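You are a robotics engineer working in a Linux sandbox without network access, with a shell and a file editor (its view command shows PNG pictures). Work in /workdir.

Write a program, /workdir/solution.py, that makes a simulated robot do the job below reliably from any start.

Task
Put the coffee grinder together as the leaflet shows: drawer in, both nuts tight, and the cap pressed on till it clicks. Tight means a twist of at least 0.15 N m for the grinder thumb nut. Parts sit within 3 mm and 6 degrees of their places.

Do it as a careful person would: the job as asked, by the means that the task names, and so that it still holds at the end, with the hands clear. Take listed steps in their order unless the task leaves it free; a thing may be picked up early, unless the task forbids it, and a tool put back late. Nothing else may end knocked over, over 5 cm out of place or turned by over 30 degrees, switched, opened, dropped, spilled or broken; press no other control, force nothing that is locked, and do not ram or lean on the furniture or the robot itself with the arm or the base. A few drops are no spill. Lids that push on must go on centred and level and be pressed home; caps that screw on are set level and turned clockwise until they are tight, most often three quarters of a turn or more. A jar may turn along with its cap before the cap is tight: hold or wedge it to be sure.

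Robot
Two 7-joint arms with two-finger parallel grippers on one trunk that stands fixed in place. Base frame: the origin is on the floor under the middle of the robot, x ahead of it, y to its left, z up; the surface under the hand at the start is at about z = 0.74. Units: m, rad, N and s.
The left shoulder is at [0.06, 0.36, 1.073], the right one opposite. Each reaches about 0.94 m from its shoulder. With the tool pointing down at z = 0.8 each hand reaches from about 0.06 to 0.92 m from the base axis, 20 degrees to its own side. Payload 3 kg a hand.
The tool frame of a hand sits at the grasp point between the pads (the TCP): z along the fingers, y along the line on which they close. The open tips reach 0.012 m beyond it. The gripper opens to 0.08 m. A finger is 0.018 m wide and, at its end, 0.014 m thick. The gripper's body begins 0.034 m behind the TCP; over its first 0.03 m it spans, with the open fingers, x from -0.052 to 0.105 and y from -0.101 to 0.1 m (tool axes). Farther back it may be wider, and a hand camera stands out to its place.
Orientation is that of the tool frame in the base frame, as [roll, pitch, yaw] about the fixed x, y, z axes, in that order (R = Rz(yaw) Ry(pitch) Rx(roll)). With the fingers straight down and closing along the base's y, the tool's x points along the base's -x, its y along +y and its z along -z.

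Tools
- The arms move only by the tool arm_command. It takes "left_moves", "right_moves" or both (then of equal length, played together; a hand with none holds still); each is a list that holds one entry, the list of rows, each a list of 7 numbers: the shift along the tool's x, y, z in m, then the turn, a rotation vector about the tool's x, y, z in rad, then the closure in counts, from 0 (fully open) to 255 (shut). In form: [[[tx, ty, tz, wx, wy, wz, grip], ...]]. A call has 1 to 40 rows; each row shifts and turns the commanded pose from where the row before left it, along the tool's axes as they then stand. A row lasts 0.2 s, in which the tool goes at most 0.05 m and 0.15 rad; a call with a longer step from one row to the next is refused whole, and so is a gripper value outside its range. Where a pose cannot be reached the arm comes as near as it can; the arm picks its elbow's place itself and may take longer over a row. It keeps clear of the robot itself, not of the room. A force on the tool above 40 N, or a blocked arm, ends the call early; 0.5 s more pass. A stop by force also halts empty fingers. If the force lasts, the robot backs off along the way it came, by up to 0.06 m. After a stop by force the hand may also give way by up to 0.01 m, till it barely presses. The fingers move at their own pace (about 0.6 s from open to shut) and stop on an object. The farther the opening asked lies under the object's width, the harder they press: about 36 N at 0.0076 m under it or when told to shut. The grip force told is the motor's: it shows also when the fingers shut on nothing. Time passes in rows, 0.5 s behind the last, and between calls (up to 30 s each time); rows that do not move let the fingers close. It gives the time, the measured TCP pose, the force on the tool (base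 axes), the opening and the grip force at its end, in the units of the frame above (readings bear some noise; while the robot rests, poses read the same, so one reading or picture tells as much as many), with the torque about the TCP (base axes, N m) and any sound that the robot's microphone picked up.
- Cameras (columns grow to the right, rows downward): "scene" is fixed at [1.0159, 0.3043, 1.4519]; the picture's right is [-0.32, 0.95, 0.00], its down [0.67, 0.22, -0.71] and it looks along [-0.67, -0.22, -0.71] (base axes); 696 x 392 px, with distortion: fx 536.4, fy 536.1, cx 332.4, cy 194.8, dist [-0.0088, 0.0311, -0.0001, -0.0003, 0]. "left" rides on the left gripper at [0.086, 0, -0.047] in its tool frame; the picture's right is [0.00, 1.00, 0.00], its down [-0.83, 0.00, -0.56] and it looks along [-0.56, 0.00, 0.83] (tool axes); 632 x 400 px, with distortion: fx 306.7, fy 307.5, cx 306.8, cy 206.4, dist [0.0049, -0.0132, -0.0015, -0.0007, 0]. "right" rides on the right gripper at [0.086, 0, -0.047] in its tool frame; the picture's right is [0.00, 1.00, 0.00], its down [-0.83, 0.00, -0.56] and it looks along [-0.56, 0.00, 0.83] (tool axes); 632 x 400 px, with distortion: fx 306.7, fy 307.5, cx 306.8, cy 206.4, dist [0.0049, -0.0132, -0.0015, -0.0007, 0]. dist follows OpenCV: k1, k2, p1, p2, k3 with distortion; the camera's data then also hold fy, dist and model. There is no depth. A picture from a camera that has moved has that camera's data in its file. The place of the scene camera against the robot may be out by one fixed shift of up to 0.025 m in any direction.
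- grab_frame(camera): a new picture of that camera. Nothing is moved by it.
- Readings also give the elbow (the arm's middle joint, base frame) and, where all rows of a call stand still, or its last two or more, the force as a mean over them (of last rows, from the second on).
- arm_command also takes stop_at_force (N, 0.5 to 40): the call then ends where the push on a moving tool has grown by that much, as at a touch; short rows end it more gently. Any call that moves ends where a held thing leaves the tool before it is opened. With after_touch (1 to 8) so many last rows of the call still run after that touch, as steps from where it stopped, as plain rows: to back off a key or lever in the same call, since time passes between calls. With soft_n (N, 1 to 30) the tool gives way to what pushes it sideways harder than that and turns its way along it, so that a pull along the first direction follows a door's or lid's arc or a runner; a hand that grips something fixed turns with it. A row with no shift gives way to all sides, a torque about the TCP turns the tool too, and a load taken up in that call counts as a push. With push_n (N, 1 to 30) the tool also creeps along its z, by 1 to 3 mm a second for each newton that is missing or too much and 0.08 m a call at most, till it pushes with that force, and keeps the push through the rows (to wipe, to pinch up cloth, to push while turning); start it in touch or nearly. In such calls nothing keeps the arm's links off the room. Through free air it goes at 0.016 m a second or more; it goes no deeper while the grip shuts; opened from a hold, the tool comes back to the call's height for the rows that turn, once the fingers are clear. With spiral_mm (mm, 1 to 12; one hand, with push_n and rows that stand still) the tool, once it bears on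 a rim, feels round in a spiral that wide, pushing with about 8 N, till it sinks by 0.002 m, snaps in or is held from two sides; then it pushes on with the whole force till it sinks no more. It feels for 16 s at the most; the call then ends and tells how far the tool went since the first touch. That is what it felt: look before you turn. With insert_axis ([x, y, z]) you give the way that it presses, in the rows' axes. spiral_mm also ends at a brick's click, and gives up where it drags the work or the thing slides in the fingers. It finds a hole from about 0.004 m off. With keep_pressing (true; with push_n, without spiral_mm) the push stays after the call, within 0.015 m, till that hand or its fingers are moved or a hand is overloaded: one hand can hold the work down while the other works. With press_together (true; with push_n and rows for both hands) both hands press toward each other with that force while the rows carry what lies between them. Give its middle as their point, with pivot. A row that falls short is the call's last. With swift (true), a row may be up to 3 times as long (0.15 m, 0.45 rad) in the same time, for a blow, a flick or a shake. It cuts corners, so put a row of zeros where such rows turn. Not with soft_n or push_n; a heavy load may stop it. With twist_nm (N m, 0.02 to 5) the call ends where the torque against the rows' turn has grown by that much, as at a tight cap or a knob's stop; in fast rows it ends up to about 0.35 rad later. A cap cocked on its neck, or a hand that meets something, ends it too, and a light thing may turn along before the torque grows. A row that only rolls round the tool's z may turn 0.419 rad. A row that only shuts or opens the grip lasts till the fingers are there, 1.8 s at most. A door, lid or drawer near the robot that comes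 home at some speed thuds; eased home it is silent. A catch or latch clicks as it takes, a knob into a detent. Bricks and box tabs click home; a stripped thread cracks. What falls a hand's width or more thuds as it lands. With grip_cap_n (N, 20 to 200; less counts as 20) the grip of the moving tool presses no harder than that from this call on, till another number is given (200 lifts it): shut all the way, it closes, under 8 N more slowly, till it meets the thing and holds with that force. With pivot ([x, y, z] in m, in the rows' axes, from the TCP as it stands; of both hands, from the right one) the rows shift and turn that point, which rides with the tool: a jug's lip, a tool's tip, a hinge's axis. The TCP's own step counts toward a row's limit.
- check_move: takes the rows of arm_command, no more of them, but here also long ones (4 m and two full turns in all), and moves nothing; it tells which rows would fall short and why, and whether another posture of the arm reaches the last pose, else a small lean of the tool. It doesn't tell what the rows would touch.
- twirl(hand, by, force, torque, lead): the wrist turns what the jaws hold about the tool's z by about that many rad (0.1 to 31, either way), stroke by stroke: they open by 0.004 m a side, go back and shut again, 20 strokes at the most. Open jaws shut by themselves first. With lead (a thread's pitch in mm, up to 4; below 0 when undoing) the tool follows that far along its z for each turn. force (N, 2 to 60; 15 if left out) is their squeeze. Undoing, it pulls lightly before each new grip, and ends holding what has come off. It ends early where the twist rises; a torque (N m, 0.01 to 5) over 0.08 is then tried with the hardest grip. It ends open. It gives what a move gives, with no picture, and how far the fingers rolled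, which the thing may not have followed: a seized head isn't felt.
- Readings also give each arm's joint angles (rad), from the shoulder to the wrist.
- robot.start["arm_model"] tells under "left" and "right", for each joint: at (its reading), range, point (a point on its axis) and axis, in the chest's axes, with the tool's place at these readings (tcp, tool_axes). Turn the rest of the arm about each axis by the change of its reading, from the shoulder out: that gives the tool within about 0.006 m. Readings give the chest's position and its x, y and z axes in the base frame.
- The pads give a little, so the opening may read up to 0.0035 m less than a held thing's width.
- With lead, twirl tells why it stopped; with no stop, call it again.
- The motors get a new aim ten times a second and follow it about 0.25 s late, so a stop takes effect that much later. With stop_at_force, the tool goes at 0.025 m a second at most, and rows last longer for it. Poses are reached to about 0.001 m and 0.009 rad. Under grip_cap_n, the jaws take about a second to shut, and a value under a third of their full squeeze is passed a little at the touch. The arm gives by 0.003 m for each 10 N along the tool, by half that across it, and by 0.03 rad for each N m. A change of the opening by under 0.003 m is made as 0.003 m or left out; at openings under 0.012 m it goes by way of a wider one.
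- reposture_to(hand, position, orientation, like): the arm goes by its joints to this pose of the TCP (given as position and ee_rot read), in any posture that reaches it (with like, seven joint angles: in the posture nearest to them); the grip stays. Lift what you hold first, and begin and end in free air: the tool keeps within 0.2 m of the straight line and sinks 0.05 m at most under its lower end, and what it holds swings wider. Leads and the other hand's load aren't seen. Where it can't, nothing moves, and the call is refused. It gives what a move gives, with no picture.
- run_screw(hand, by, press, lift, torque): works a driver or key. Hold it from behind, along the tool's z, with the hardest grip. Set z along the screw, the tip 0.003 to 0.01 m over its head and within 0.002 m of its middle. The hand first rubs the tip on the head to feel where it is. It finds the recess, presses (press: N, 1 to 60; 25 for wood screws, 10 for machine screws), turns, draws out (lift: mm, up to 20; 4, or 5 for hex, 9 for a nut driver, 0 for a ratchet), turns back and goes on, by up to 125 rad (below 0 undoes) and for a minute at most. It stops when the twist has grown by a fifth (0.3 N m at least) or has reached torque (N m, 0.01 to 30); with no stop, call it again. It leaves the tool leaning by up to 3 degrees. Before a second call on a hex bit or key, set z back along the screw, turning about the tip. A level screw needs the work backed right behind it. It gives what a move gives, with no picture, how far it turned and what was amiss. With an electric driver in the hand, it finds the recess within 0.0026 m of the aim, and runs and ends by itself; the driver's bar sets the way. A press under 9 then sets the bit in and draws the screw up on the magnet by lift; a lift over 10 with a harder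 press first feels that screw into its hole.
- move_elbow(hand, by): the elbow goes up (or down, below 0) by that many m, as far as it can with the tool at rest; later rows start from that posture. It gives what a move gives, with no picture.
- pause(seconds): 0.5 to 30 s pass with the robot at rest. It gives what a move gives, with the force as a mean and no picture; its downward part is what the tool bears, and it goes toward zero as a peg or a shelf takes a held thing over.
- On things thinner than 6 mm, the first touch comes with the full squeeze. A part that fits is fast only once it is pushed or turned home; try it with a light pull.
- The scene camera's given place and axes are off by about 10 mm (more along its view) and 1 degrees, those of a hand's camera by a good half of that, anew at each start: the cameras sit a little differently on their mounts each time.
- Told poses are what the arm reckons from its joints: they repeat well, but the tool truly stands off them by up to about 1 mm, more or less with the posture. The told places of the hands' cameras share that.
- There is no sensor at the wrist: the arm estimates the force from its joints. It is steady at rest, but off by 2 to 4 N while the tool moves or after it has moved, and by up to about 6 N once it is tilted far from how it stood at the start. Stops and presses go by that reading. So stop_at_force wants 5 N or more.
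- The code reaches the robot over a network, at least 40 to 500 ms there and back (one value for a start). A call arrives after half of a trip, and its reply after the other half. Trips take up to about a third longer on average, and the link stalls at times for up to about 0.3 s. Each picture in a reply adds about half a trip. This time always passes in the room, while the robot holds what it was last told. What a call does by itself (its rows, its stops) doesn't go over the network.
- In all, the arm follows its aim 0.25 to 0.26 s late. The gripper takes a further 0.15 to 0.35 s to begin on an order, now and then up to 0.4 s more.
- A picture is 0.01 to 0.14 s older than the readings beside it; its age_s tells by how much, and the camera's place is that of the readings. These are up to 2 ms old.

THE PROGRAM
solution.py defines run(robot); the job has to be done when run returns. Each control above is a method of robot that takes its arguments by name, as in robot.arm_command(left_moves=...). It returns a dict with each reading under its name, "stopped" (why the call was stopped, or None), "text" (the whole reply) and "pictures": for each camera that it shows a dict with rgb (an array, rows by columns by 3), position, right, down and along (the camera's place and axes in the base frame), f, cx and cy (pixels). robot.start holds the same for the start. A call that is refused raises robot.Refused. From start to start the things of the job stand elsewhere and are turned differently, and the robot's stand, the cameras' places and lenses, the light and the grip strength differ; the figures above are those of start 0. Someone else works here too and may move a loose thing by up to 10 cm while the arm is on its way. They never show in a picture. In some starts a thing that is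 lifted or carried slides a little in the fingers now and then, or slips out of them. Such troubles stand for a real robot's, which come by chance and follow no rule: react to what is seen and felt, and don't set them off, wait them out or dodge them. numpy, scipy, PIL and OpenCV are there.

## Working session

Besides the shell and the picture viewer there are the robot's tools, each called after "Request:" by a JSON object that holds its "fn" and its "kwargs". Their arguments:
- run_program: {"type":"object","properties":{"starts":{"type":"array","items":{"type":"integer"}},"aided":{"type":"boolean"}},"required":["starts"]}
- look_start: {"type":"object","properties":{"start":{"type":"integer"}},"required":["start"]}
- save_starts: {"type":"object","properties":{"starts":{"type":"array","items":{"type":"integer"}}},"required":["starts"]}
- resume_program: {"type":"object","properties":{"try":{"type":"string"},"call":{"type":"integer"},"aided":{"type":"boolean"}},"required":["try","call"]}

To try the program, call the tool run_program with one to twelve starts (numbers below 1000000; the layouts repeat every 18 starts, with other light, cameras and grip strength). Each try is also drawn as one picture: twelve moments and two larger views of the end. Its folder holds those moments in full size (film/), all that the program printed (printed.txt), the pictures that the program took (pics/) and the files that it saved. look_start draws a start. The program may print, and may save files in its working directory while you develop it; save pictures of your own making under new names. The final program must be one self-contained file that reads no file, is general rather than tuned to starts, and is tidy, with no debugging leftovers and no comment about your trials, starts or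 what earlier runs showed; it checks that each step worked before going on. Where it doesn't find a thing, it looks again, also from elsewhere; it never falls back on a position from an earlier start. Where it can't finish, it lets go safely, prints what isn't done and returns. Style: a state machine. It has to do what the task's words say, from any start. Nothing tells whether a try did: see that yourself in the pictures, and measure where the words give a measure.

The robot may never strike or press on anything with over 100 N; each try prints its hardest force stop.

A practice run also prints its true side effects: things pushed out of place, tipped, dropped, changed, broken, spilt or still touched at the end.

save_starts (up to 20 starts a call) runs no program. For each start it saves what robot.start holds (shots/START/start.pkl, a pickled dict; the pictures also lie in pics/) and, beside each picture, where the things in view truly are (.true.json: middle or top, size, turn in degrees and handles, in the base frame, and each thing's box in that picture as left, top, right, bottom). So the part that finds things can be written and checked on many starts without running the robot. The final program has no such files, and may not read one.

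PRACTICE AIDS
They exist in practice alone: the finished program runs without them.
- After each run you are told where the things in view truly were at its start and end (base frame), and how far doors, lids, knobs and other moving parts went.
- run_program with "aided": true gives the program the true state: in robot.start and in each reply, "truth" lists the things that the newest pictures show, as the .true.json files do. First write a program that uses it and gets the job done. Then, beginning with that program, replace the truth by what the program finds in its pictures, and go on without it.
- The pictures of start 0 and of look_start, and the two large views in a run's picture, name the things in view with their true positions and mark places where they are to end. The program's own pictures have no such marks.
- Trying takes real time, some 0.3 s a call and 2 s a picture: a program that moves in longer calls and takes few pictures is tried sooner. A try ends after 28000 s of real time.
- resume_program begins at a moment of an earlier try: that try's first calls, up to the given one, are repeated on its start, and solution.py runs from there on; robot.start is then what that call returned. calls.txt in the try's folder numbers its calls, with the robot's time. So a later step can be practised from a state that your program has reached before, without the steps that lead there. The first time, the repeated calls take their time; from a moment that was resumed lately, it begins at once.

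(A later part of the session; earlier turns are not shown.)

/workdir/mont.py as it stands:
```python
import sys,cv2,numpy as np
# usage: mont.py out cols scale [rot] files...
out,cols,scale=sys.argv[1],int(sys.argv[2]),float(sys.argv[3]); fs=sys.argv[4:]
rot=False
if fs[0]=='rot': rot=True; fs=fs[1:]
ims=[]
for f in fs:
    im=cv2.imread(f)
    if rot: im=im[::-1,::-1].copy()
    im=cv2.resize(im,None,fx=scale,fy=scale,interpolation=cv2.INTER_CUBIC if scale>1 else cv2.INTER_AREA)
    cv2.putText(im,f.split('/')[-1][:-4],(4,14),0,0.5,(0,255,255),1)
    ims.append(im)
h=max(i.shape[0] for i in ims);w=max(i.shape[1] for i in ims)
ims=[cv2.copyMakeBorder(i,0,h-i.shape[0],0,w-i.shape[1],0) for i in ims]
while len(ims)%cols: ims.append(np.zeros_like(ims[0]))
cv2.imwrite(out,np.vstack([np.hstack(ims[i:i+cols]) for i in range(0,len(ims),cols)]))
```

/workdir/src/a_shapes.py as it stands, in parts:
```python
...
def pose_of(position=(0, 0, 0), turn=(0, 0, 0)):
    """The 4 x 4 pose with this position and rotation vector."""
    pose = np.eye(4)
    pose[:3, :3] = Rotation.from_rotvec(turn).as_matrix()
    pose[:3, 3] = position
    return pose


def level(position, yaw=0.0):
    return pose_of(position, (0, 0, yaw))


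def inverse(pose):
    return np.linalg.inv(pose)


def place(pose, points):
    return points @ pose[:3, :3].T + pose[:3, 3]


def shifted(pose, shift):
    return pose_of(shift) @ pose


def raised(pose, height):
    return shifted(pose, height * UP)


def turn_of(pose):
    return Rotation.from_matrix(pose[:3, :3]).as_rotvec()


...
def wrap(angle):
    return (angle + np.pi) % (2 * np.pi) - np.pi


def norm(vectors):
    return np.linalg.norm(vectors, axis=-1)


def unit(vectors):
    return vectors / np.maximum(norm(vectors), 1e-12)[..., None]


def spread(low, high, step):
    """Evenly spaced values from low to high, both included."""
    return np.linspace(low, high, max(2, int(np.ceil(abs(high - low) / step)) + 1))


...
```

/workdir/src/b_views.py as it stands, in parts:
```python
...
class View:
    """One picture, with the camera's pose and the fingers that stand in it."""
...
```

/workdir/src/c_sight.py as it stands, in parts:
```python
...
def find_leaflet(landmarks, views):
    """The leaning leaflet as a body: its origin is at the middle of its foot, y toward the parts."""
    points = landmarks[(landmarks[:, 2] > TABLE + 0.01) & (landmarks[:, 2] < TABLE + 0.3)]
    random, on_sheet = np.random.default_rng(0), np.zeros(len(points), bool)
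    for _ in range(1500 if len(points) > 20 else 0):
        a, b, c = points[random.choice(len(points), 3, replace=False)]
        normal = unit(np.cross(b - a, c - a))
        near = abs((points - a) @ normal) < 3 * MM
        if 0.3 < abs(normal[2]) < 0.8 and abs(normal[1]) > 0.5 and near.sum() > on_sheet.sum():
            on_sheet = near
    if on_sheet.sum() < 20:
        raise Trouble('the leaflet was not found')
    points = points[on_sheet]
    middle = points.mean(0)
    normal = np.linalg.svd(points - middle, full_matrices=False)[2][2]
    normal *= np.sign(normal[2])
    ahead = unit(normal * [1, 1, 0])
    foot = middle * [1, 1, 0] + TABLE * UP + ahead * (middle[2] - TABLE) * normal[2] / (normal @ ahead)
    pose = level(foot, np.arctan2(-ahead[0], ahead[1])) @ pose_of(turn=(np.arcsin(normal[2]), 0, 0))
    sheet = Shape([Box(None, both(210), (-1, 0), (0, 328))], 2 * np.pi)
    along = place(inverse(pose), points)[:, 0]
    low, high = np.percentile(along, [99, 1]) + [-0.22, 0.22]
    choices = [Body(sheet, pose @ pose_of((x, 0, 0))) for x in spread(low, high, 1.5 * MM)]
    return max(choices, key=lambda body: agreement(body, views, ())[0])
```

```bash
cd /workdir && sed -i 's/(0, 328)/(0, 306)/' src/c_sight.py && (OMP_NUM_THREADS=1 python3 t_det.py 37 38 40 41 42 > v/o1.txt & OMP_NUM_THREADS=1 python3 t_det.py 43 44 45 46 47 > v/o2.txt; wait); cat v/o1.txt v/o2.txt | grep -E "leaflet|mount|nut|spacer" | sed 's/np.float64//' | cut -c1-150; echo; cat v/o1.txt v/o2.txt | grep -vE "leaflet|mount" | awk '{k=$1; if($2!="OK") print "BAD",$0; if(!(k in a)||$4<a[k])a[k]=$4; if(!(k in b)||$5<b[k])b[k]=$5; if(!(k in c)||$3<c[k])c[k]=$3} END{for(k in a)print k,c[k],a[k],b[k]}'
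```

```text
37 leaflet [  -0.85  101.72 -133.  ] -0.2644409300303928 180.0 29.781071008673422 ((0.42370871968145324), 1.0, 222) 2.2
   spacer OK 0.98 0.87 0.82 351 [-0.5 -1.4  1.8] | -- 0.63 0.32 0.51 104 | -- 0.48 0.30 0.22 108 0.6
   nut OK 1.24 0.81 0.86 349 [-0.5 -0.8  1.6] | OK 1.15 0.75 0.88 349 [ 0.1 -0.9  1.9] | -- 0.73 0.87 0.18 141 0.7
  mount [ 0.48 -0.5  -0.49] [-0.37 -0.65 -0.73] [ 2.22  1.65  2.35 14.05  1.96  1.86  1.69  1.8   2.05  1.54  1.77] 1.2
38 leaflet [   0.67  100.16 -133.  ] 0.030136701643526307 180.0 29.421983128733217 ((0.5249666492723315), 1.0, 242) 1.8
   spacer OK 0.92 0.94 0.76 249 [ 0.5 -0.6  1.3] | -- 0.64 0.41 0.51 171 | -- 0.58 0.41 0.40 162 0.6
   nut OK 1.22 0.80 0.85 297 [ 0.4 -0.8  1.4] | OK 1.17 0.78 0.89 349 [ 0.7 -0.9  1.4] | -- 0.88 0.41 0.72 213 0.8
  mount [ 0.43 -0.9  -0.58] [-1.89 -1.14  0.23] [ 1.95  2.21  2.21 13.43  2.1   1.81  1.28  1.53  1.5   1.5   1.48] 1.4
40 leaflet [   0.29   98.23 -133.  ] -0.12879440827631927 180.0 30.115889970120296 ((0.7018353508735197), 1.0, 284) 1.8
   spacer OK 0.80 0.97 0.73 294 [ 0.4 -0.8 -1.8] | -- 0.43 0.36 0.48 148 | -- 0.43 0.24 0.36 85 0.7
   nut OK 1.09 0.82 0.90 419 [ 0.2 -0.5 -1.6] | OK 1.08 0.86 0.87 266 [ 0.1 -0.4 -0.9] | -- 0.71 0.55 0.71 145 0.8
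  mount [ 0.12  0.63 -0.78] [ 1.42 -0.12 -0.09] [-1.36 -1.32 -1.13 10.26 -1.53 -1.3  -1.58 -1.82 -1.67 -1.32 -1.6 ] 1.1
41 leaflet [  -0.78   97.85 -133.  ] 1.0520058505291938 -179.0 30.253838819146896 ((0.52511136720803), 1.0, 183) 1.9
   spacer OK 0.81 0.91 0.83 351 [ 1.9 -0.5 -2.2] | -- 0.53 0.38 0.36 170 | -- 0.49 0.38 0.39 171 0.6
   nut OK 0.95 0.85 0.86 397 [ 1.7 -0.2 -2.4] | -- 0.83 0.41 0.78 209 | OK 0.81 0.67 0.87 282 [ 2.2 -1.3 -1.8] 0.7
  mount [-0.05  1.26 -0.68] [ 2.68 -0.24  0.96] [-1.63 -0.71 -1.    9.16 -1.35 -2.62 -2.65 -1.96 -2.37 -2.43 -3.  ] 1.0
42 leaflet [   0.45  100.49 -133.  ] -0.5021537597595331 180.0 29.39170202378115 ((0.4161125560734921), 1.0, 139) 1.5
   spacer OK 0.87 0.95 0.71 344 [ 0.5 -1.   1.4] | -- 0.64 0.41 0.46 137 | -- 0.54 0.42 0.43 159 0.7
   nut OK 1.12 0.85 0.89 350 [ 0.4 -0.7  1.2] | -- 0.80 0.42 0.66 159 | OK 0.80 0.93 0.88 78 [-0.3 -1.9 -0. ] 0.7
  mount [ 0.14 -0.13 -0.16] [ 0.2  -0.26  1.32] [ 1.32  1.74  1.7  13.05  1.55  1.61  1.14  1.51  1.38 -0.    1.08] 1.2
43 leaflet [   2.05   99.52 -133.  ] -1.342515677911826 179.0 29.612730370518204 ((0.5855277080844775), 1.0, 197) 2.4
   spacer OK 1.00 0.93 0.81 200 [ 0.5 -0.7  1. ] | -- 0.70 0.33 0.47 127 | -- 0.67 0.37 0.52 171 0.6
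   nut OK 1.17 0.81 0.92 420 [ 0.1 -0.8  0.9] | OK 1.15 0.80 0.90 372 [ 0.8 -0.7  1.1] | -- 0.82 0.40 0.66 213 0.8
  mount [ 0.37 -0.32  0.16] [-0.68 -0.85  0.18] [ 1.41  1.09  1.46 12.96  1.36  1.43  0.85  1.16  1.03  1.01  1.07] 1.2
44 leaflet [  -1.76  103.25 -133.  ] 0.6072468872893655 -179.0 30.474244105003525 ((0.44782866455374015), 1.0, 251) 1.7
   spacer -- 0.63 0.41 0.50 170 | -- 0.62 0.46 0.51 114 | OK 0.61 0.96 0.74 196 [-0.8  1.7  1.2] 0.6
   nut OK 1.21 0.82 0.91 347 [0.1 2.  1.4] | OK 1.20 0.87 0.92 335 [-1.1  2.   1.6] | -- 0.81 0.90 0.23 154 0.7
  mount [0.32 0.1  0.22] [ 0.25 -0.71  0.49] [ 1.57  1.29  2.4  13.38  1.1   2.09  2.44  1.66  1.65  1.58  1.35] 1.1
45 leaflet [   9.11   98.48 -133.  ] -0.20305677461226718 180.0 29.9062762703599 ((0.5281803090897419), 1.0, 226) 2.3
   spacer OK 0.74 0.91 0.68 317 [ 1.9 -0.1 -0.6] | -- 0.61 0.39 0.38 90 | -- 0.47 0.38 0.43 114 0.6
   nut OK 1.13 0.74 0.87 420 [ 1.5 -0.3 -0.7] | OK 1.11 0.73 0.84 362 [ 1.4 -0.4  0.1] | -- 0.59 0.40 0.75 124 0.8
  mount [ 0.09  0.14 -0.27] [-0.03 -0.59  0.38] [-0.32 -0.13 -0.37 11.08 -0.1   0.08 -1.12  0.1  -0.6  -1.05  0.06] 1.2
46 leaflet [  -0.79   96.3  -133.  ] 0.21112253760729402 180.0 29.964966527403444 ((0.42882309632209364), 1.0, 149) 2.0
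   spacer OK 0.89 0.88 0.81 289 [-0.6 -0.3 -1.6] | -- 0.63 0.37 0.39 70 | -- 0.58 0.46 0.33 57 0.5
   nut OK 0.95 0.79 0.90 489 [-0.5 -0.6 -2.1] | OK 0.87 0.81 0.89 485 [-0.  -0.7 -2.2] | -- 0.69 0.53 0.74 124 0.8
  mount [ 0.08  0.51 -1.25] [ 0.29 -0.32  0.42] [-1.87 -1.97 -1.89  9.51 -2.12 -2.06 -2.11 -1.97 -1.98 -2.56 -2.56] 1.1
47 leaflet [   0.21   97.67 -133.  ] -0.859094634981667 179.0 29.921309522044133 ((0.6684447749498297), 1.0, 235) 2.1
   spacer OK 0.59 0.74 0.71 297 [-0.3  1.4 -2.1] | -- 0.51 0.35 0.52 100 | -- 0.47 0.44 0.40 114 0.6
   nut OK 0.86 0.65 0.86 346 [-0.6  0.7 -2.4] | OK 0.79 0.67 0.87 350 [-0.2  1.3 -2.4] | -- 0.74 0.82 0.25 141 0.7
  mount [ 0.63  0.42 -1.95] [-0.37 -1.74 -1.61] [-2.84 -2.52 -2.09  8.76 -2.57 -3.23 -2.69 -2.59 -2.97 -2.89 -2.63] 1.1

BAD    spacer -- 0.63 0.41 0.50 170 | -- 0.62 0.46 0.51 114 | OK 0.61 0.96 0.74 196 [-0.8  1.7  1.2] 0.6
BAD    case -- 0.94 0.76 0.93 2550 | -- 0.56 0.23 0.73 2613 | -- 0.56 0.28 0.69 2678 12.5
BAD    bridge -- 0.77 0.89 0.91 702 | -- 0.53 0.31 0.65 691 | -- 0.51 0.30 0.64 702 2.1
spacer 0.59 0.41 0.50
cap 0.86 0.56 0.90
nut 0.86 0.65 0.85
block 0.84 0.90 0.73
hopper 1.00 0.65 0.81
ring 1.07 0.80 0.83
crank 0.90 0.76 0.86
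bridge 0.77 0.86 0.87
drawer 0.93 0.80 0.95
case 0.86 0.63 0.89
```

```bash
cd /workdir/src && cat > d_arm.py <<'E'


# ---------------------------------------------------------------------------------------------
# The arms
# ---------------------------------------------------------------------------------------------

FULL_GAP = 0.08
FINGERS_DOWN = pose_of(turn=(0, np.pi, 0))


def tool_pose(position, heading=0.0, tilt=0.0):
    """Fingers down, turned about the vertical, then tilted so that the camera's side rises."""
    return level(position, heading) @ FINGERS_DOWN @ pose_of(turn=(0, tilt, 0))


def heading_of(tool):
    return np.arctan2(-tool[..., 0, 1], tool[..., 1, 1])


def straight(start, goal, step=0.045, turn_step=0.13):
    """Poses along the straight way from start (left out) to goal."""
    turn = turn_of(inverse(start) @ goal)
    shift = goal[:3, 3] - start[:3, 3]
    count = int(np.ceil(max(norm(shift) / step, norm(turn) / turn_step, 1e-6)))
    return [shifted(start, share * shift) @ pose_of(turn=share * turn)
            for share in np.arange(1, count + 1) / count]


class Arm:
    """One arm: its kinematics, the pose last asked of it, its fingers and its camera."""

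    def __init__(self, robot, name):
        self.robot, self.name = robot, name
        self.side = 1 if name == 'left' else -1
        self.reading = robot.start
        model = robot.start['arm_model'][name]
        chest = pose_of(robot.start['chest position'])
        chest[:3, :3] = np.transpose(robot.start['chest axes'])
        self.home, self.limits = np.array(model['at']), np.array(model['range'])
        self.pivots = place(chest, np.array(model['point']))
        self.axes = unit(np.array(model['axis']) @ chest[:3, :3].T)
        self.home_tool = chest @ pose_of(
            model['tcp'], Rotation.from_matrix(np.transpose(model['tool_axes'])).as_rotvec())
        self.shoulder = self.pivots[0]
        self.eye = Eye()
        self.aim = self.tool
        self.closure = 0
        self.load = None        # the held body and its pose in the tool frame

    def read(self, quantity):
        return np.array(self.reading[f'{self.name}_{quantity}'], float)

    @property
    def tool(self):
        turn = Rotation.from_euler('xyz', self.read('ee_rot')).as_rotvec()
        return pose_of(self.read('position'), turn)

    @property
    def gap(self):
        return float(self.read('finger_gap'))

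    def forward(self, joints):
        """Tool poses, joint pivots and joint axes for rows of joint angles."""
        chain, pivots, axes = np.tile(np.eye(4), (len(joints), 1, 1)), [], []
        for pivot, axis, angles in zip(self.pivots, self.axes, (joints - self.home).T):
            pivots.append(chain[:, :3, :3] @ pivot + chain[:, :3, 3])
            axes.append(chain[:, :3, :3] @ axis)
            link = np.tile(np.eye(4), (len(joints), 1, 1))
            link[:, :3, :3] = Rotation.from_rotvec(np.outer(angles, axis)).as_matrix()
            link[:, :3, 3] = pivot - link[:, :3, :3] @ pivot
            chain = chain @ link
        return chain @ self.home_tool, np.stack(pivots, 1), np.stack(axes, 1)

    def polar(self, tools):
        """Bearing and distance of the wrist from the shoulder, and the wrist's roll."""
        wrist = tools[..., :2, 3] - 0.2 * tools[..., :2, 2] - self.shoulder[:2]
        bearing = np.arctan2(wrist[..., 1], wrist[..., 0])
        middle = self.limits[6].mean()
        return bearing, norm(wrist), middle + wrap(self.side * (heading_of(tools) - bearing) - middle)

    def solve(self, tools):
        """Elbow-up joint angles for tool poses, their room to the joints' limits, and the pivots."""
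        bearing, _, roll = self.polar(tools)
        joints = np.tile([0, 0, 0, 2.0, 0, 1.1, 0], (len(tools), 1))
        joints[:, 0], joints[:, 6] = -self.side * bearing, roll
        for _ in range(22):
            reached, pivots, axes = self.forward(joints)
            turn = Rotation.from_matrix(tools[:, :3, :3] @ reached[:, :3, :3].transpose(0, 2, 1))
            error = np.c_[tools[:, :3, 3] - reached[:, :3, 3], 0.3 * turn.as_rotvec()]
            slopes = np.dstack([np.cross(axes, reached[:, None, :3, 3] - pivots), 0.3 * axes])
            step = error * np.minimum(1, 0.06 / np.maximum(norm(error), 1e-9))[:, None]
            square = slopes.transpose(0, 2, 1) @ slopes + 2e-4 * np.eye(6)
            joints += (slopes @ np.linalg.solve(square, step[..., None]))[..., 0]
        room = np.minimum(joints - self.limits[:, 0], self.limits[:, 1] - joints).min(1)
        room = np.minimum(room, joints[:, 3] - 0.6)
        return joints, np.where(norm(error) < MM, room, -1), pivots

    def swing(self, start, goal):
        """Poses from start to goal on an arc about the shoulder, rolling the way the wrist can."""
        ends = np.array([start, goal])
        bearing, distance, roll = self.polar(ends)
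        headings = bearing + self.side * roll
        leans = [level((0, 0, 0), -heading) @ end for heading, end in zip(headings, ends)]
        lean = turn_of(inverse(leans[0]) @ leans[1])
        length = norm(goal[:3, 3] - start[:3, 3]) + 0.2 * norm(lean) + 0.05 * abs(np.diff(bearing)[0])
        turning = np.hypot(np.diff(headings)[0], norm(lean))
        poses = []
        for share in spread(0, 1, 1 / max(length / 0.04, turning / 0.13, 1))[1:]:
            mix = np.array([1 - share, share])
            pose = level((0, 0, 0), mix @ headings) @ leans[0] @ pose_of(turn=share * lean)
            out = mix @ distance * np.array([np.cos(mix @ bearing), np.sin(mix @ bearing)])
            pose[:3, 3] = [*(self.shoulder[:2] + out + 0.2 * pose[:2, 2]), mix @ ends[:, 2, 3]]
            poses.append(pose)
        return poses

    def call(self, control, **options):
        self.reading = getattr(self.robot, control)(**options)
        return self.reading['stopped']

    def follow(self, poses, **options):
        """Takes the tool through these poses. Returns why it was stopped, or None."""
        rows, last = [], self.aim
        for pose in poses:
            for stage in straight(last, pose, 0.049, 0.148):
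                step = inverse(last) @ stage
                rows.append([*map(float, step[:3, 3]), *map(float, turn_of(step)), self.closure])
                last = stage
        for first in range(0, len(rows), 40):
            stopped = self.call('arm_command', **{self.name + '_moves': [rows[first:first + 40]]}, **options)
            if stopped:
                self.aim = self.tool
                return stopped
        self.aim = last
        return None

    def set_gap(self, gap, **options):
        self.closure = int(np.clip(round(255 * (1 - gap / FULL_GAP)), 0, 255))
        self.follow([self.aim], **options)

    def look(self):
        picture = self.robot.grab_frame(camera=self.name)['pictures'][self.name]
        return View(self.eye, picture, self.tool, self.gap)
E
cd /workdir && cat > build.py <<'E'
import glob,sys
src=''.join(open(f).read() for f in sorted(glob.glob('/workdir/src/[a-z]_*.py')))
for f in sys.argv[1:]: src+='\n\n'+open(f).read()
compile(src,'solution.py','exec'); open('/workdir/solution.py','w').write(src); print(len(src.splitlines()),'lines')
E
cat > x_track.py <<'E'
def run(robot):
    import pickle
    np.set_printoptions(precision=2,suppress=True,linewidth=170)
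    A={h:Arm(robot,h) for h in('left','right')}; log=[]
    SEAT=pose_of([0.08574,0,-0.04738],Rotation.from_matrix(np.array([[0,1,0],[-0.82696,0,-0.56227],[-0.56227,0,0.82696]]).T).as_rotvec())
    def snap(a,tag,keep=True):
        pic=robot.grab_frame(camera=a.name)['pictures'][a.name]; v=View(a.eye,pic,a.tool,a.gap); T=v.told@inverse(SEAT)
        if keep: log.append(dict(hand=a.name,pic=pic,r={k:v for k,v in a.reading.items() if k not in('pictures','truth')}))
        f=lambda T:np.r_[T[:3,3]-a.aim[:3,3],turn_of(T@inverse(a.aim))]*1e3
        print(tag,a.reading['t'],'pic',f(T),'read',f(a.tool),'dq',abs(a.solve(a.aim[None])[0][0]-a.read('joint angles')).max().round(2),a.reading['stopped'])
    def view(cx,cy,yaw,tilt):
        T=tool_pose([0,0,1.05],np.radians(yaw),np.radians(tilt)); o=T[:3,:3]@SEAT[:3,3]; return shifted(T,[cx-o[0],cy-o[1],0])
    park=lambda a:tool_pose([0.35,a.side*0.62,1.2],a.side*0.6)
    l,r=A['left'],A['right']
    for a in (l,r): a.follow([raised(a.aim,max(0,1.09-a.aim[2,3]))])
    l.follow(l.swing(l.aim,park(l)))
    for v in [(0.30,-0.24,0,20),(0.45,0.05,-50,15),(0.55,-0.05,90,15),(0.76,-0.12,150,10)]:
        r.follow(r.swing(r.aim,view(*v))); snap(r,'R')
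    r.follow([raised(r.aim,.05)]+r.swing(raised(r.aim,.05),park(r)))
    for v in [(0.42,0.2,-90,15),(0.42,-0.12,-90,20),(0.66,0.14,-90,15),(0.70,0.0,-150,10),(0.62,0.0,0,10),(0.36,-0.15,10,15),(0.33,0.08,0,20)]:
        l.follow(l.swing(l.aim,view(*v))); snap(l,'L')
    pickle.dump(log,open('log.pkl','wb'))
    if robot.start['left_position'][0] in (0,) or not TEST: return
    rng=np.random.default_rng(0)
    for i in range(4):
        G=tool_pose([rng.uniform(.4,.7),rng.uniform(-.05,.15),1.0],rng.uniform(-3,.5),rng.choice([0,.5]))
        l.follow(l.swing(l.aim,G)); snap(l,'fast',False)
        l.follow([raised(G,-.004),raised(G,-.008)]); snap(l,'slow',False)
        print(l.follow([raised(G,-.03)],stop_at_force=6)); snap(l,'guard',False)
    for i in range(3):
        G=tool_pose([rng.uniform(.4,.7),rng.uniform(-.05,.15),1.05],rng.uniform(-3,.5),rng.choice([0,.5]))
        l.call('reposture_to',hand='left',position=G[:3,3].tolist(),orientation=Rotation.from_matrix(G[:3,:3]).as_euler('xyz').tolist(),like=l.solve(G[None])[0][0].tolist()); l.aim=G; snap(l,'repos',False)
        l.follow([raised(G,-.03)],stop_at_force=6); snap(l,'guard',False)
TEST=True
E
python3 build.py x_track.py && python3 - <<'E'
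from dev import *
class R: start=pickle.load(open('shots/0/start.pkl','rb'))
for h in('left','right'):
    a=Arm(R,h); t=time.time(); print(a.solve(np.array([a.tool,tool_pose([.26,.24,.77],-.8),tool_pose([.86,.03,.77],-3.4*a.side,.7),tool_pose([.77,0.03,.8])]))[:2],a.home)
    T=np.array([tool_pose([.5,0,.8],y,.3) for y in np.linspace(0,6.28,1000)]); t=time.time(); print((a.solve(T)[1]>0).mean(),time.time()-t)
E
```

```text
907 lines
(array([[ 0.17,  0.13, -0.  ,  1.86,  0.  ,  1.16,  0.17],
       [ 0.54,  0.17, -0.  ,  3.16, -0.  , -0.19, -0.26],
       [ 0.46,  1.32, -0.13,  0.99, -0.1 ,  0.14, -2.83],
       [ 0.43,  1.14, -0.  ,  0.96,  0.  ,  1.04,  0.43]]), array([ 1.18, -0.12,  0.39,  0.36])) [ 0.1   0.13  0.08  1.86 -0.01  1.15  0.18]
0.928 0.1453568935394287
(array([[ 0.28, -0.19,  0.  ,  2.36,  0.  ,  0.97,  0.28],
       [ 1.25,  0.71, -0.  ,  1.86, -0.  ,  0.56,  2.05],
       [ 0.5 ,  1.57, -0.14,  0.51, -0.12,  0.39, -2.75],
       [ 0.5 ,  1.38, -0.  ,  0.53,  0.  ,  1.23,  0.5 ]]), array([ 0.68,  0.03, -0.09, -1.  ])) [ 0.16 -0.19  0.12  2.36  0.03  0.97  0.26]
0.928 0.14386653900146484
```

Request:
{"fn": "run_program", "kwargs": {"starts": [48]}}

```text
start 48: the program ran to its end; ended at 106 s after 62 calls; force stops 0; side effects: none; picture: runs/009_start48/film.png
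truly, at the start (base frame, m): grinder case middle [0.565, -0.062, 0.805], turned -9.0 degrees; grounds drawer middle [0.687, 0.094, 0.758], turned 155.0 degrees; grinding ring middle [0.315, 0.116, 0.752], turned 104.0 degrees; grinder spindle middle [0.682, -0.145, 0.798], turned 180.0 degrees; brass hopper middle [0.747, -0.028, 0.758], turned 8.0 degrees; green bridge middle [0.375, -0.074, 0.756], turned -159.0 degrees; black spacer middle [0.549, 0.144, 0.75], turned -171.0 degrees; grinder crank middle [0.323, 0.018, 0.759], turned -155.0 degrees; grinder thumb nut middle [0.417, 0.037, 0.747], turned 45.0 degrees; grinder thumb nut middle [0.453, -0.149, 0.747], turned 24.0 degrees; red dome cap middle [0.377, 0.123, 0.748], turned -126.0 degrees; grinder leaflet middle [0.56, -0.294, 0.873], turned 180.0 degrees; box leaflet middle [0.63, -0.506, 0.873], turned 0.0 degrees; spindle block middle [0.682, -0.145, 0.75], turned 180.0 degrees; enamel clock face middle [0.895, -0.325, 0.754], turned 180.0 degrees; centre cap middle [0.87, -0.125, 0.748], turned 180.0 degrees
truly, at the end (base frame, m): grinder case middle [0.565, -0.062, 0.805], turned -9.0 degrees; grounds drawer middle [0.687, 0.094, 0.758], turned 155.0 degrees; grinding ring middle [0.315, 0.116, 0.752], turned 104.0 degrees; grinder spindle middle [0.682, -0.145, 0.798], turned 180.0 degrees; brass hopper middle [0.747, -0.028, 0.758], turned 8.0 degrees; green bridge middle [0.375, -0.074, 0.756], turned -159.0 degrees; black spacer middle [0.549, 0.144, 0.75], turned -171.0 degrees; grinder crank middle [0.323, 0.018, 0.759], turned -155.0 degrees; grinder thumb nut middle [0.417, 0.037, 0.747], turned 45.0 degrees; grinder thumb nut middle [0.453, -0.149, 0.747], turned 24.0 degrees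; red dome cap middle [0.377, 0.123, 0.748], turned -126.0 degrees; bridge rest middle [0.375, -0.074, 0.746], turned -159.0 degrees; spindle block middle [0.682, -0.145, 0.75], turned 180.0 degrees; grinder leaflet middle [0.56, -0.294, 0.873], turned 180.0 degrees
 36.9 pic [-1.67 -1.61  0.65  1.38  0.47 -4.81] read [-0.6  -0.84  0.4   4.2   1.53 -4.38] dq 0.29 None
L 40.6 pic [-0.93 -0.5   0.53  4.1  -5.49  0.8 ] read [-0.6  -0.3   0.6   4.09 -3.95  0.68] dq 0.48 None
L 45.9 pic [-1.5   0.08  0.2   2.22 -3.26 -2.03] read [-1.21 -0.4   0.2   3.54  0.47 -0.22] dq 0.09 None
L 49.0 pic [-1.68  1.62  0.05  2.28  0.28 -3.32] read [-1.58  1.65  0.    3.04  2.76 -4.87] dq 0.21 None
L 51.6 pic [-0.93  1.39  0.29 -4.29 -3.69 -3.02] read [-0.66  1.4  -0.2  -5.27 -2.05 -5.69] dq 0.14 None
fast 57.4 pic [-1.28  0.99  0.07  0.29 -0.58 -1.74] read [-0.39  1.04  0.1   0.97  2.37 -4.  ] dq 0.23 None
slow 59.0 pic [-1.25  0.86 -0.23  0.16 -0.52 -0.21] read [-0.99  1.04 -0.2   0.97  2.37 -1.  ] dq 0.23 None
None
guard 61.1 pic [-0.95  0.67 -0.14 -0.13 -0.74 -0.43] read [-0.49  0.64 -0.2   1.53  0.45 -1.  ] dq 0.23 None
fast 65.6 pic [-0.7   0.73  1.15 -2.33  0.41 -3.68] read [ 0.22  0.65  1.   -2.3   2.76 -0.82] dq 0.06 None
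slow 67.1 pic [-0.35  0.77  1.08 -2.23 -0.18 -4.81] read [ 0.32  0.75  0.4  -1.01  1.23 -6.82] dq 0.06 None
None
guard 69.2 pic [-0.41  0.78  1.11 -2.07  0.92 -4.92] read [ 0.02  0.95  0.9  -0.75  4.04 -6.81] dq 0.06 None
fast 72.2 pic [-1.47  0.26  0.23  1.03 -7.11 -3.11] read [-0.15  0.68  0.9   0.95 -4.93 -2.16] dq 0.15 None
slow 73.8 pic [-0.64  0.67  0.95  1.1  -7.32 -4.23] read [-0.05  0.78  0.7   0.94 -4.93 -4.16] dq 0.19 None
None
guard 75.9 pic [-1.16  0.8   0.82  0.95 -6.99 -3.83] read [-0.35  0.88  0.6   0.94 -4.93 -4.16] dq 0.18 None
fast 82.0 pic [-1.03  1.31 -0.08 -1.11 -4.04 -4.83] read [-0.62  1.82 -0.4  -2.79 -1.77 -4.87] dq 0.14 None
slow 83.6 pic [-1.16  0.95  0.06 -1.08 -3.4  -3.52] read [-0.72  1.22  0.   -1.1  -1.32 -4.91] dq 0.14 None
None
guard 85.7 pic [-0.85  1.02  0.35 -1.47 -3.55 -3.65] read [-0.32  1.52  0.4  -0.59 -3.26 -4.91] dq 0.14 None
repos 89.9 pic [-0.3   0.62  0.23  2.28 -3.54 -3.13] read [ 0.3   0.47 -0.2   3.63 -1.93 -1.53] dq 0.03 None
guard 92.3 pic [-0.8  -0.02  0.14  2.51 -3.62 -3.73] read [-0.1   0.07  0.    3.63 -1.93 -3.53] dq 0.03 None
repos 96.8 pic [-0.66 -0.11 -0.12 -3.22 -5.39  1.58] read [ 0.39  0.06 -0.2  -2.34 -3.67  0.56] dq 0.01 None
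guard 99.1 pic [-0.57 -0.46 -0.4  -3.53 -5.17  2.1 ] read [ 0.09 -0.34 -0.5  -2.34 -3.67  1.56] dq 0.02 None
repos 102.6 pic [-1.04  0.37  0.39 -2.25 -5.31  1.37] read [-0.38  0.08  0.    0.51 -1.81  2.24] dq 0.04 None
guard 105.1 pic [-0.57  0.24  0.08 -1.78 -5.58  0.61] read [-0.08  0.38 -0.2  -0.83 -3.29  0.25] dq 0.04 None
```

```bash
cd /workdir && head -c 900 runs/009_start48/calls.txt; echo; ls runs/009_start48/pics | head -20; head -12 runs/009_start48/printed.txt | cut -c1-140; python3 mont.py v/a.png 4 0.7 $(ls runs/009_start48/pics/*_right.png | tail -4) $(ls runs/009_start48/pics/*_left.png | sed -n 2,8p)
```

```text
1 0.9 s arm_command
2 2.1 s arm_command
3 5.0 s arm_command
4 7.6 s arm_command
5 7.8 s grab_frame
6 10.3 s arm_command
7 10.6 s grab_frame
8 15.3 s arm_command
9 15.7 s grab_frame
10 18.3 s arm_command
11 18.6 s grab_frame
12 24.9 s arm_command
13 29.9 s arm_command
14 30.2 s grab_frame
15 32.9 s arm_command
16 33.2 s grab_frame
17 36.9 s arm_command
18 37.1 s grab_frame
19 40.6 s arm_command
20 40.8 s grab_frame
21 45.9 s arm_command
22 46.2 s grab_frame
23 49.0 s arm_command
24 49.3 s grab_frame
25 51.6 s arm_command
26 51.9 s grab_frame
27 57.4 s arm_command
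28 57.7 s grab_frame
29 59.0 s arm_command
30 59.3 s grab_frame
31 61.1 s arm_command
32 61.4 s grab_frame
33 65.6 s arm_command
34 65.8 s grab_frame
35 67.1 s arm_command
36 67.4 s grab_frame
37 69.2 s arm_command
38 69.4 s grab_frame
39 72.2 s arm_command
40 72.5 s grab_frame
41 73.8 s arm_command
42 74.1 s grab_frame
43 75.9 s
000_left.json
000_left.png
000_right.json
000_right.png
000_scene.json
000_scene.png
006_right.json
006_right.png
009_right.json
009_right.png
012_right.json
012_right.png
014_right.json
014_right.png
018_left.json
018_left.png
021_left.json
021_left.png
024_left.json
024_left.png
R 7.6 pic [ 0.12  0.49 -0.53 -0.45 -0.27  1.98] read [-0.46  0.5   0.6  -0.38 -3.07  3.73] dq 0.14 None
R 10.3 pic [ 0.22  0.62 -0.71  2.8   0.14  0.62] read [ 0.25  0.65 -0.1   1.77  6.   -2.99] dq 0.34 None
R 15.3 pic [ 0.69  0.19 -0.87 -0.2  -3.18  1.78] read [-0.3   0.64  0.4  -0.2  -1.54  4.21] dq 0.52 None
R 18.3 pic [ 1.41 -0.09 -0.58 -1.85 -0.86  1.12] read [ 0.2   0.2   0.4  -0.6   2.11  5.32] dq 0.58 None
L 29.9 pic [-0.35  0.52  0.42  0.29  0.69  1.38] read [0.   0.46 0.1  1.2  3.47 1.14] dq 0.23 None
L 32.9 pic [-0.97  0.91  0.1  -5.36 -3.58  1.  ] read [-0.9   0.56  0.   -3.06 -3.38 -0.02] dq 0.42 None
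L 36.9 pic [-1.67 -1.61  0.65  1.38  0.47 -4.81] read [-0.6  -0.84  0.4   4.2   1.53 -4.38] dq 0.29 None
L 40.6 pic [-0.93 -0.5   0.53  4.1  -5.49  0.8 ] read [-0.6  -0.3   0.6   4.09 -3.95  0.68] dq 0.48 None
L 45.9 pic [-1.5   0.08  0.2   2.22 -3.26 -2.03] read [-1.21 -0.4   0.2   3.54  0.47 -0.22] dq 0.09 None
L 49.0 pic [-1.68  1.62  0.05  2.28  0.28 -3.32] read [-1.58  1.65  0.    3.04  2.76 -4.87] dq 0.21 None
L 51.6 pic [-0.93  1.39  0.29 -4.29 -3.69 -3.02] read [-0.66  1.4  -0.2  -5.27 -2.05 -5.69] dq 0.14 None
fast 57.4 pic [-1.28  0.99  0.07  0.29 -0.58 -1.74] read [-0.39  1.04  0.1   0.97  2.37 -4.  ] dq 0.23 None
```

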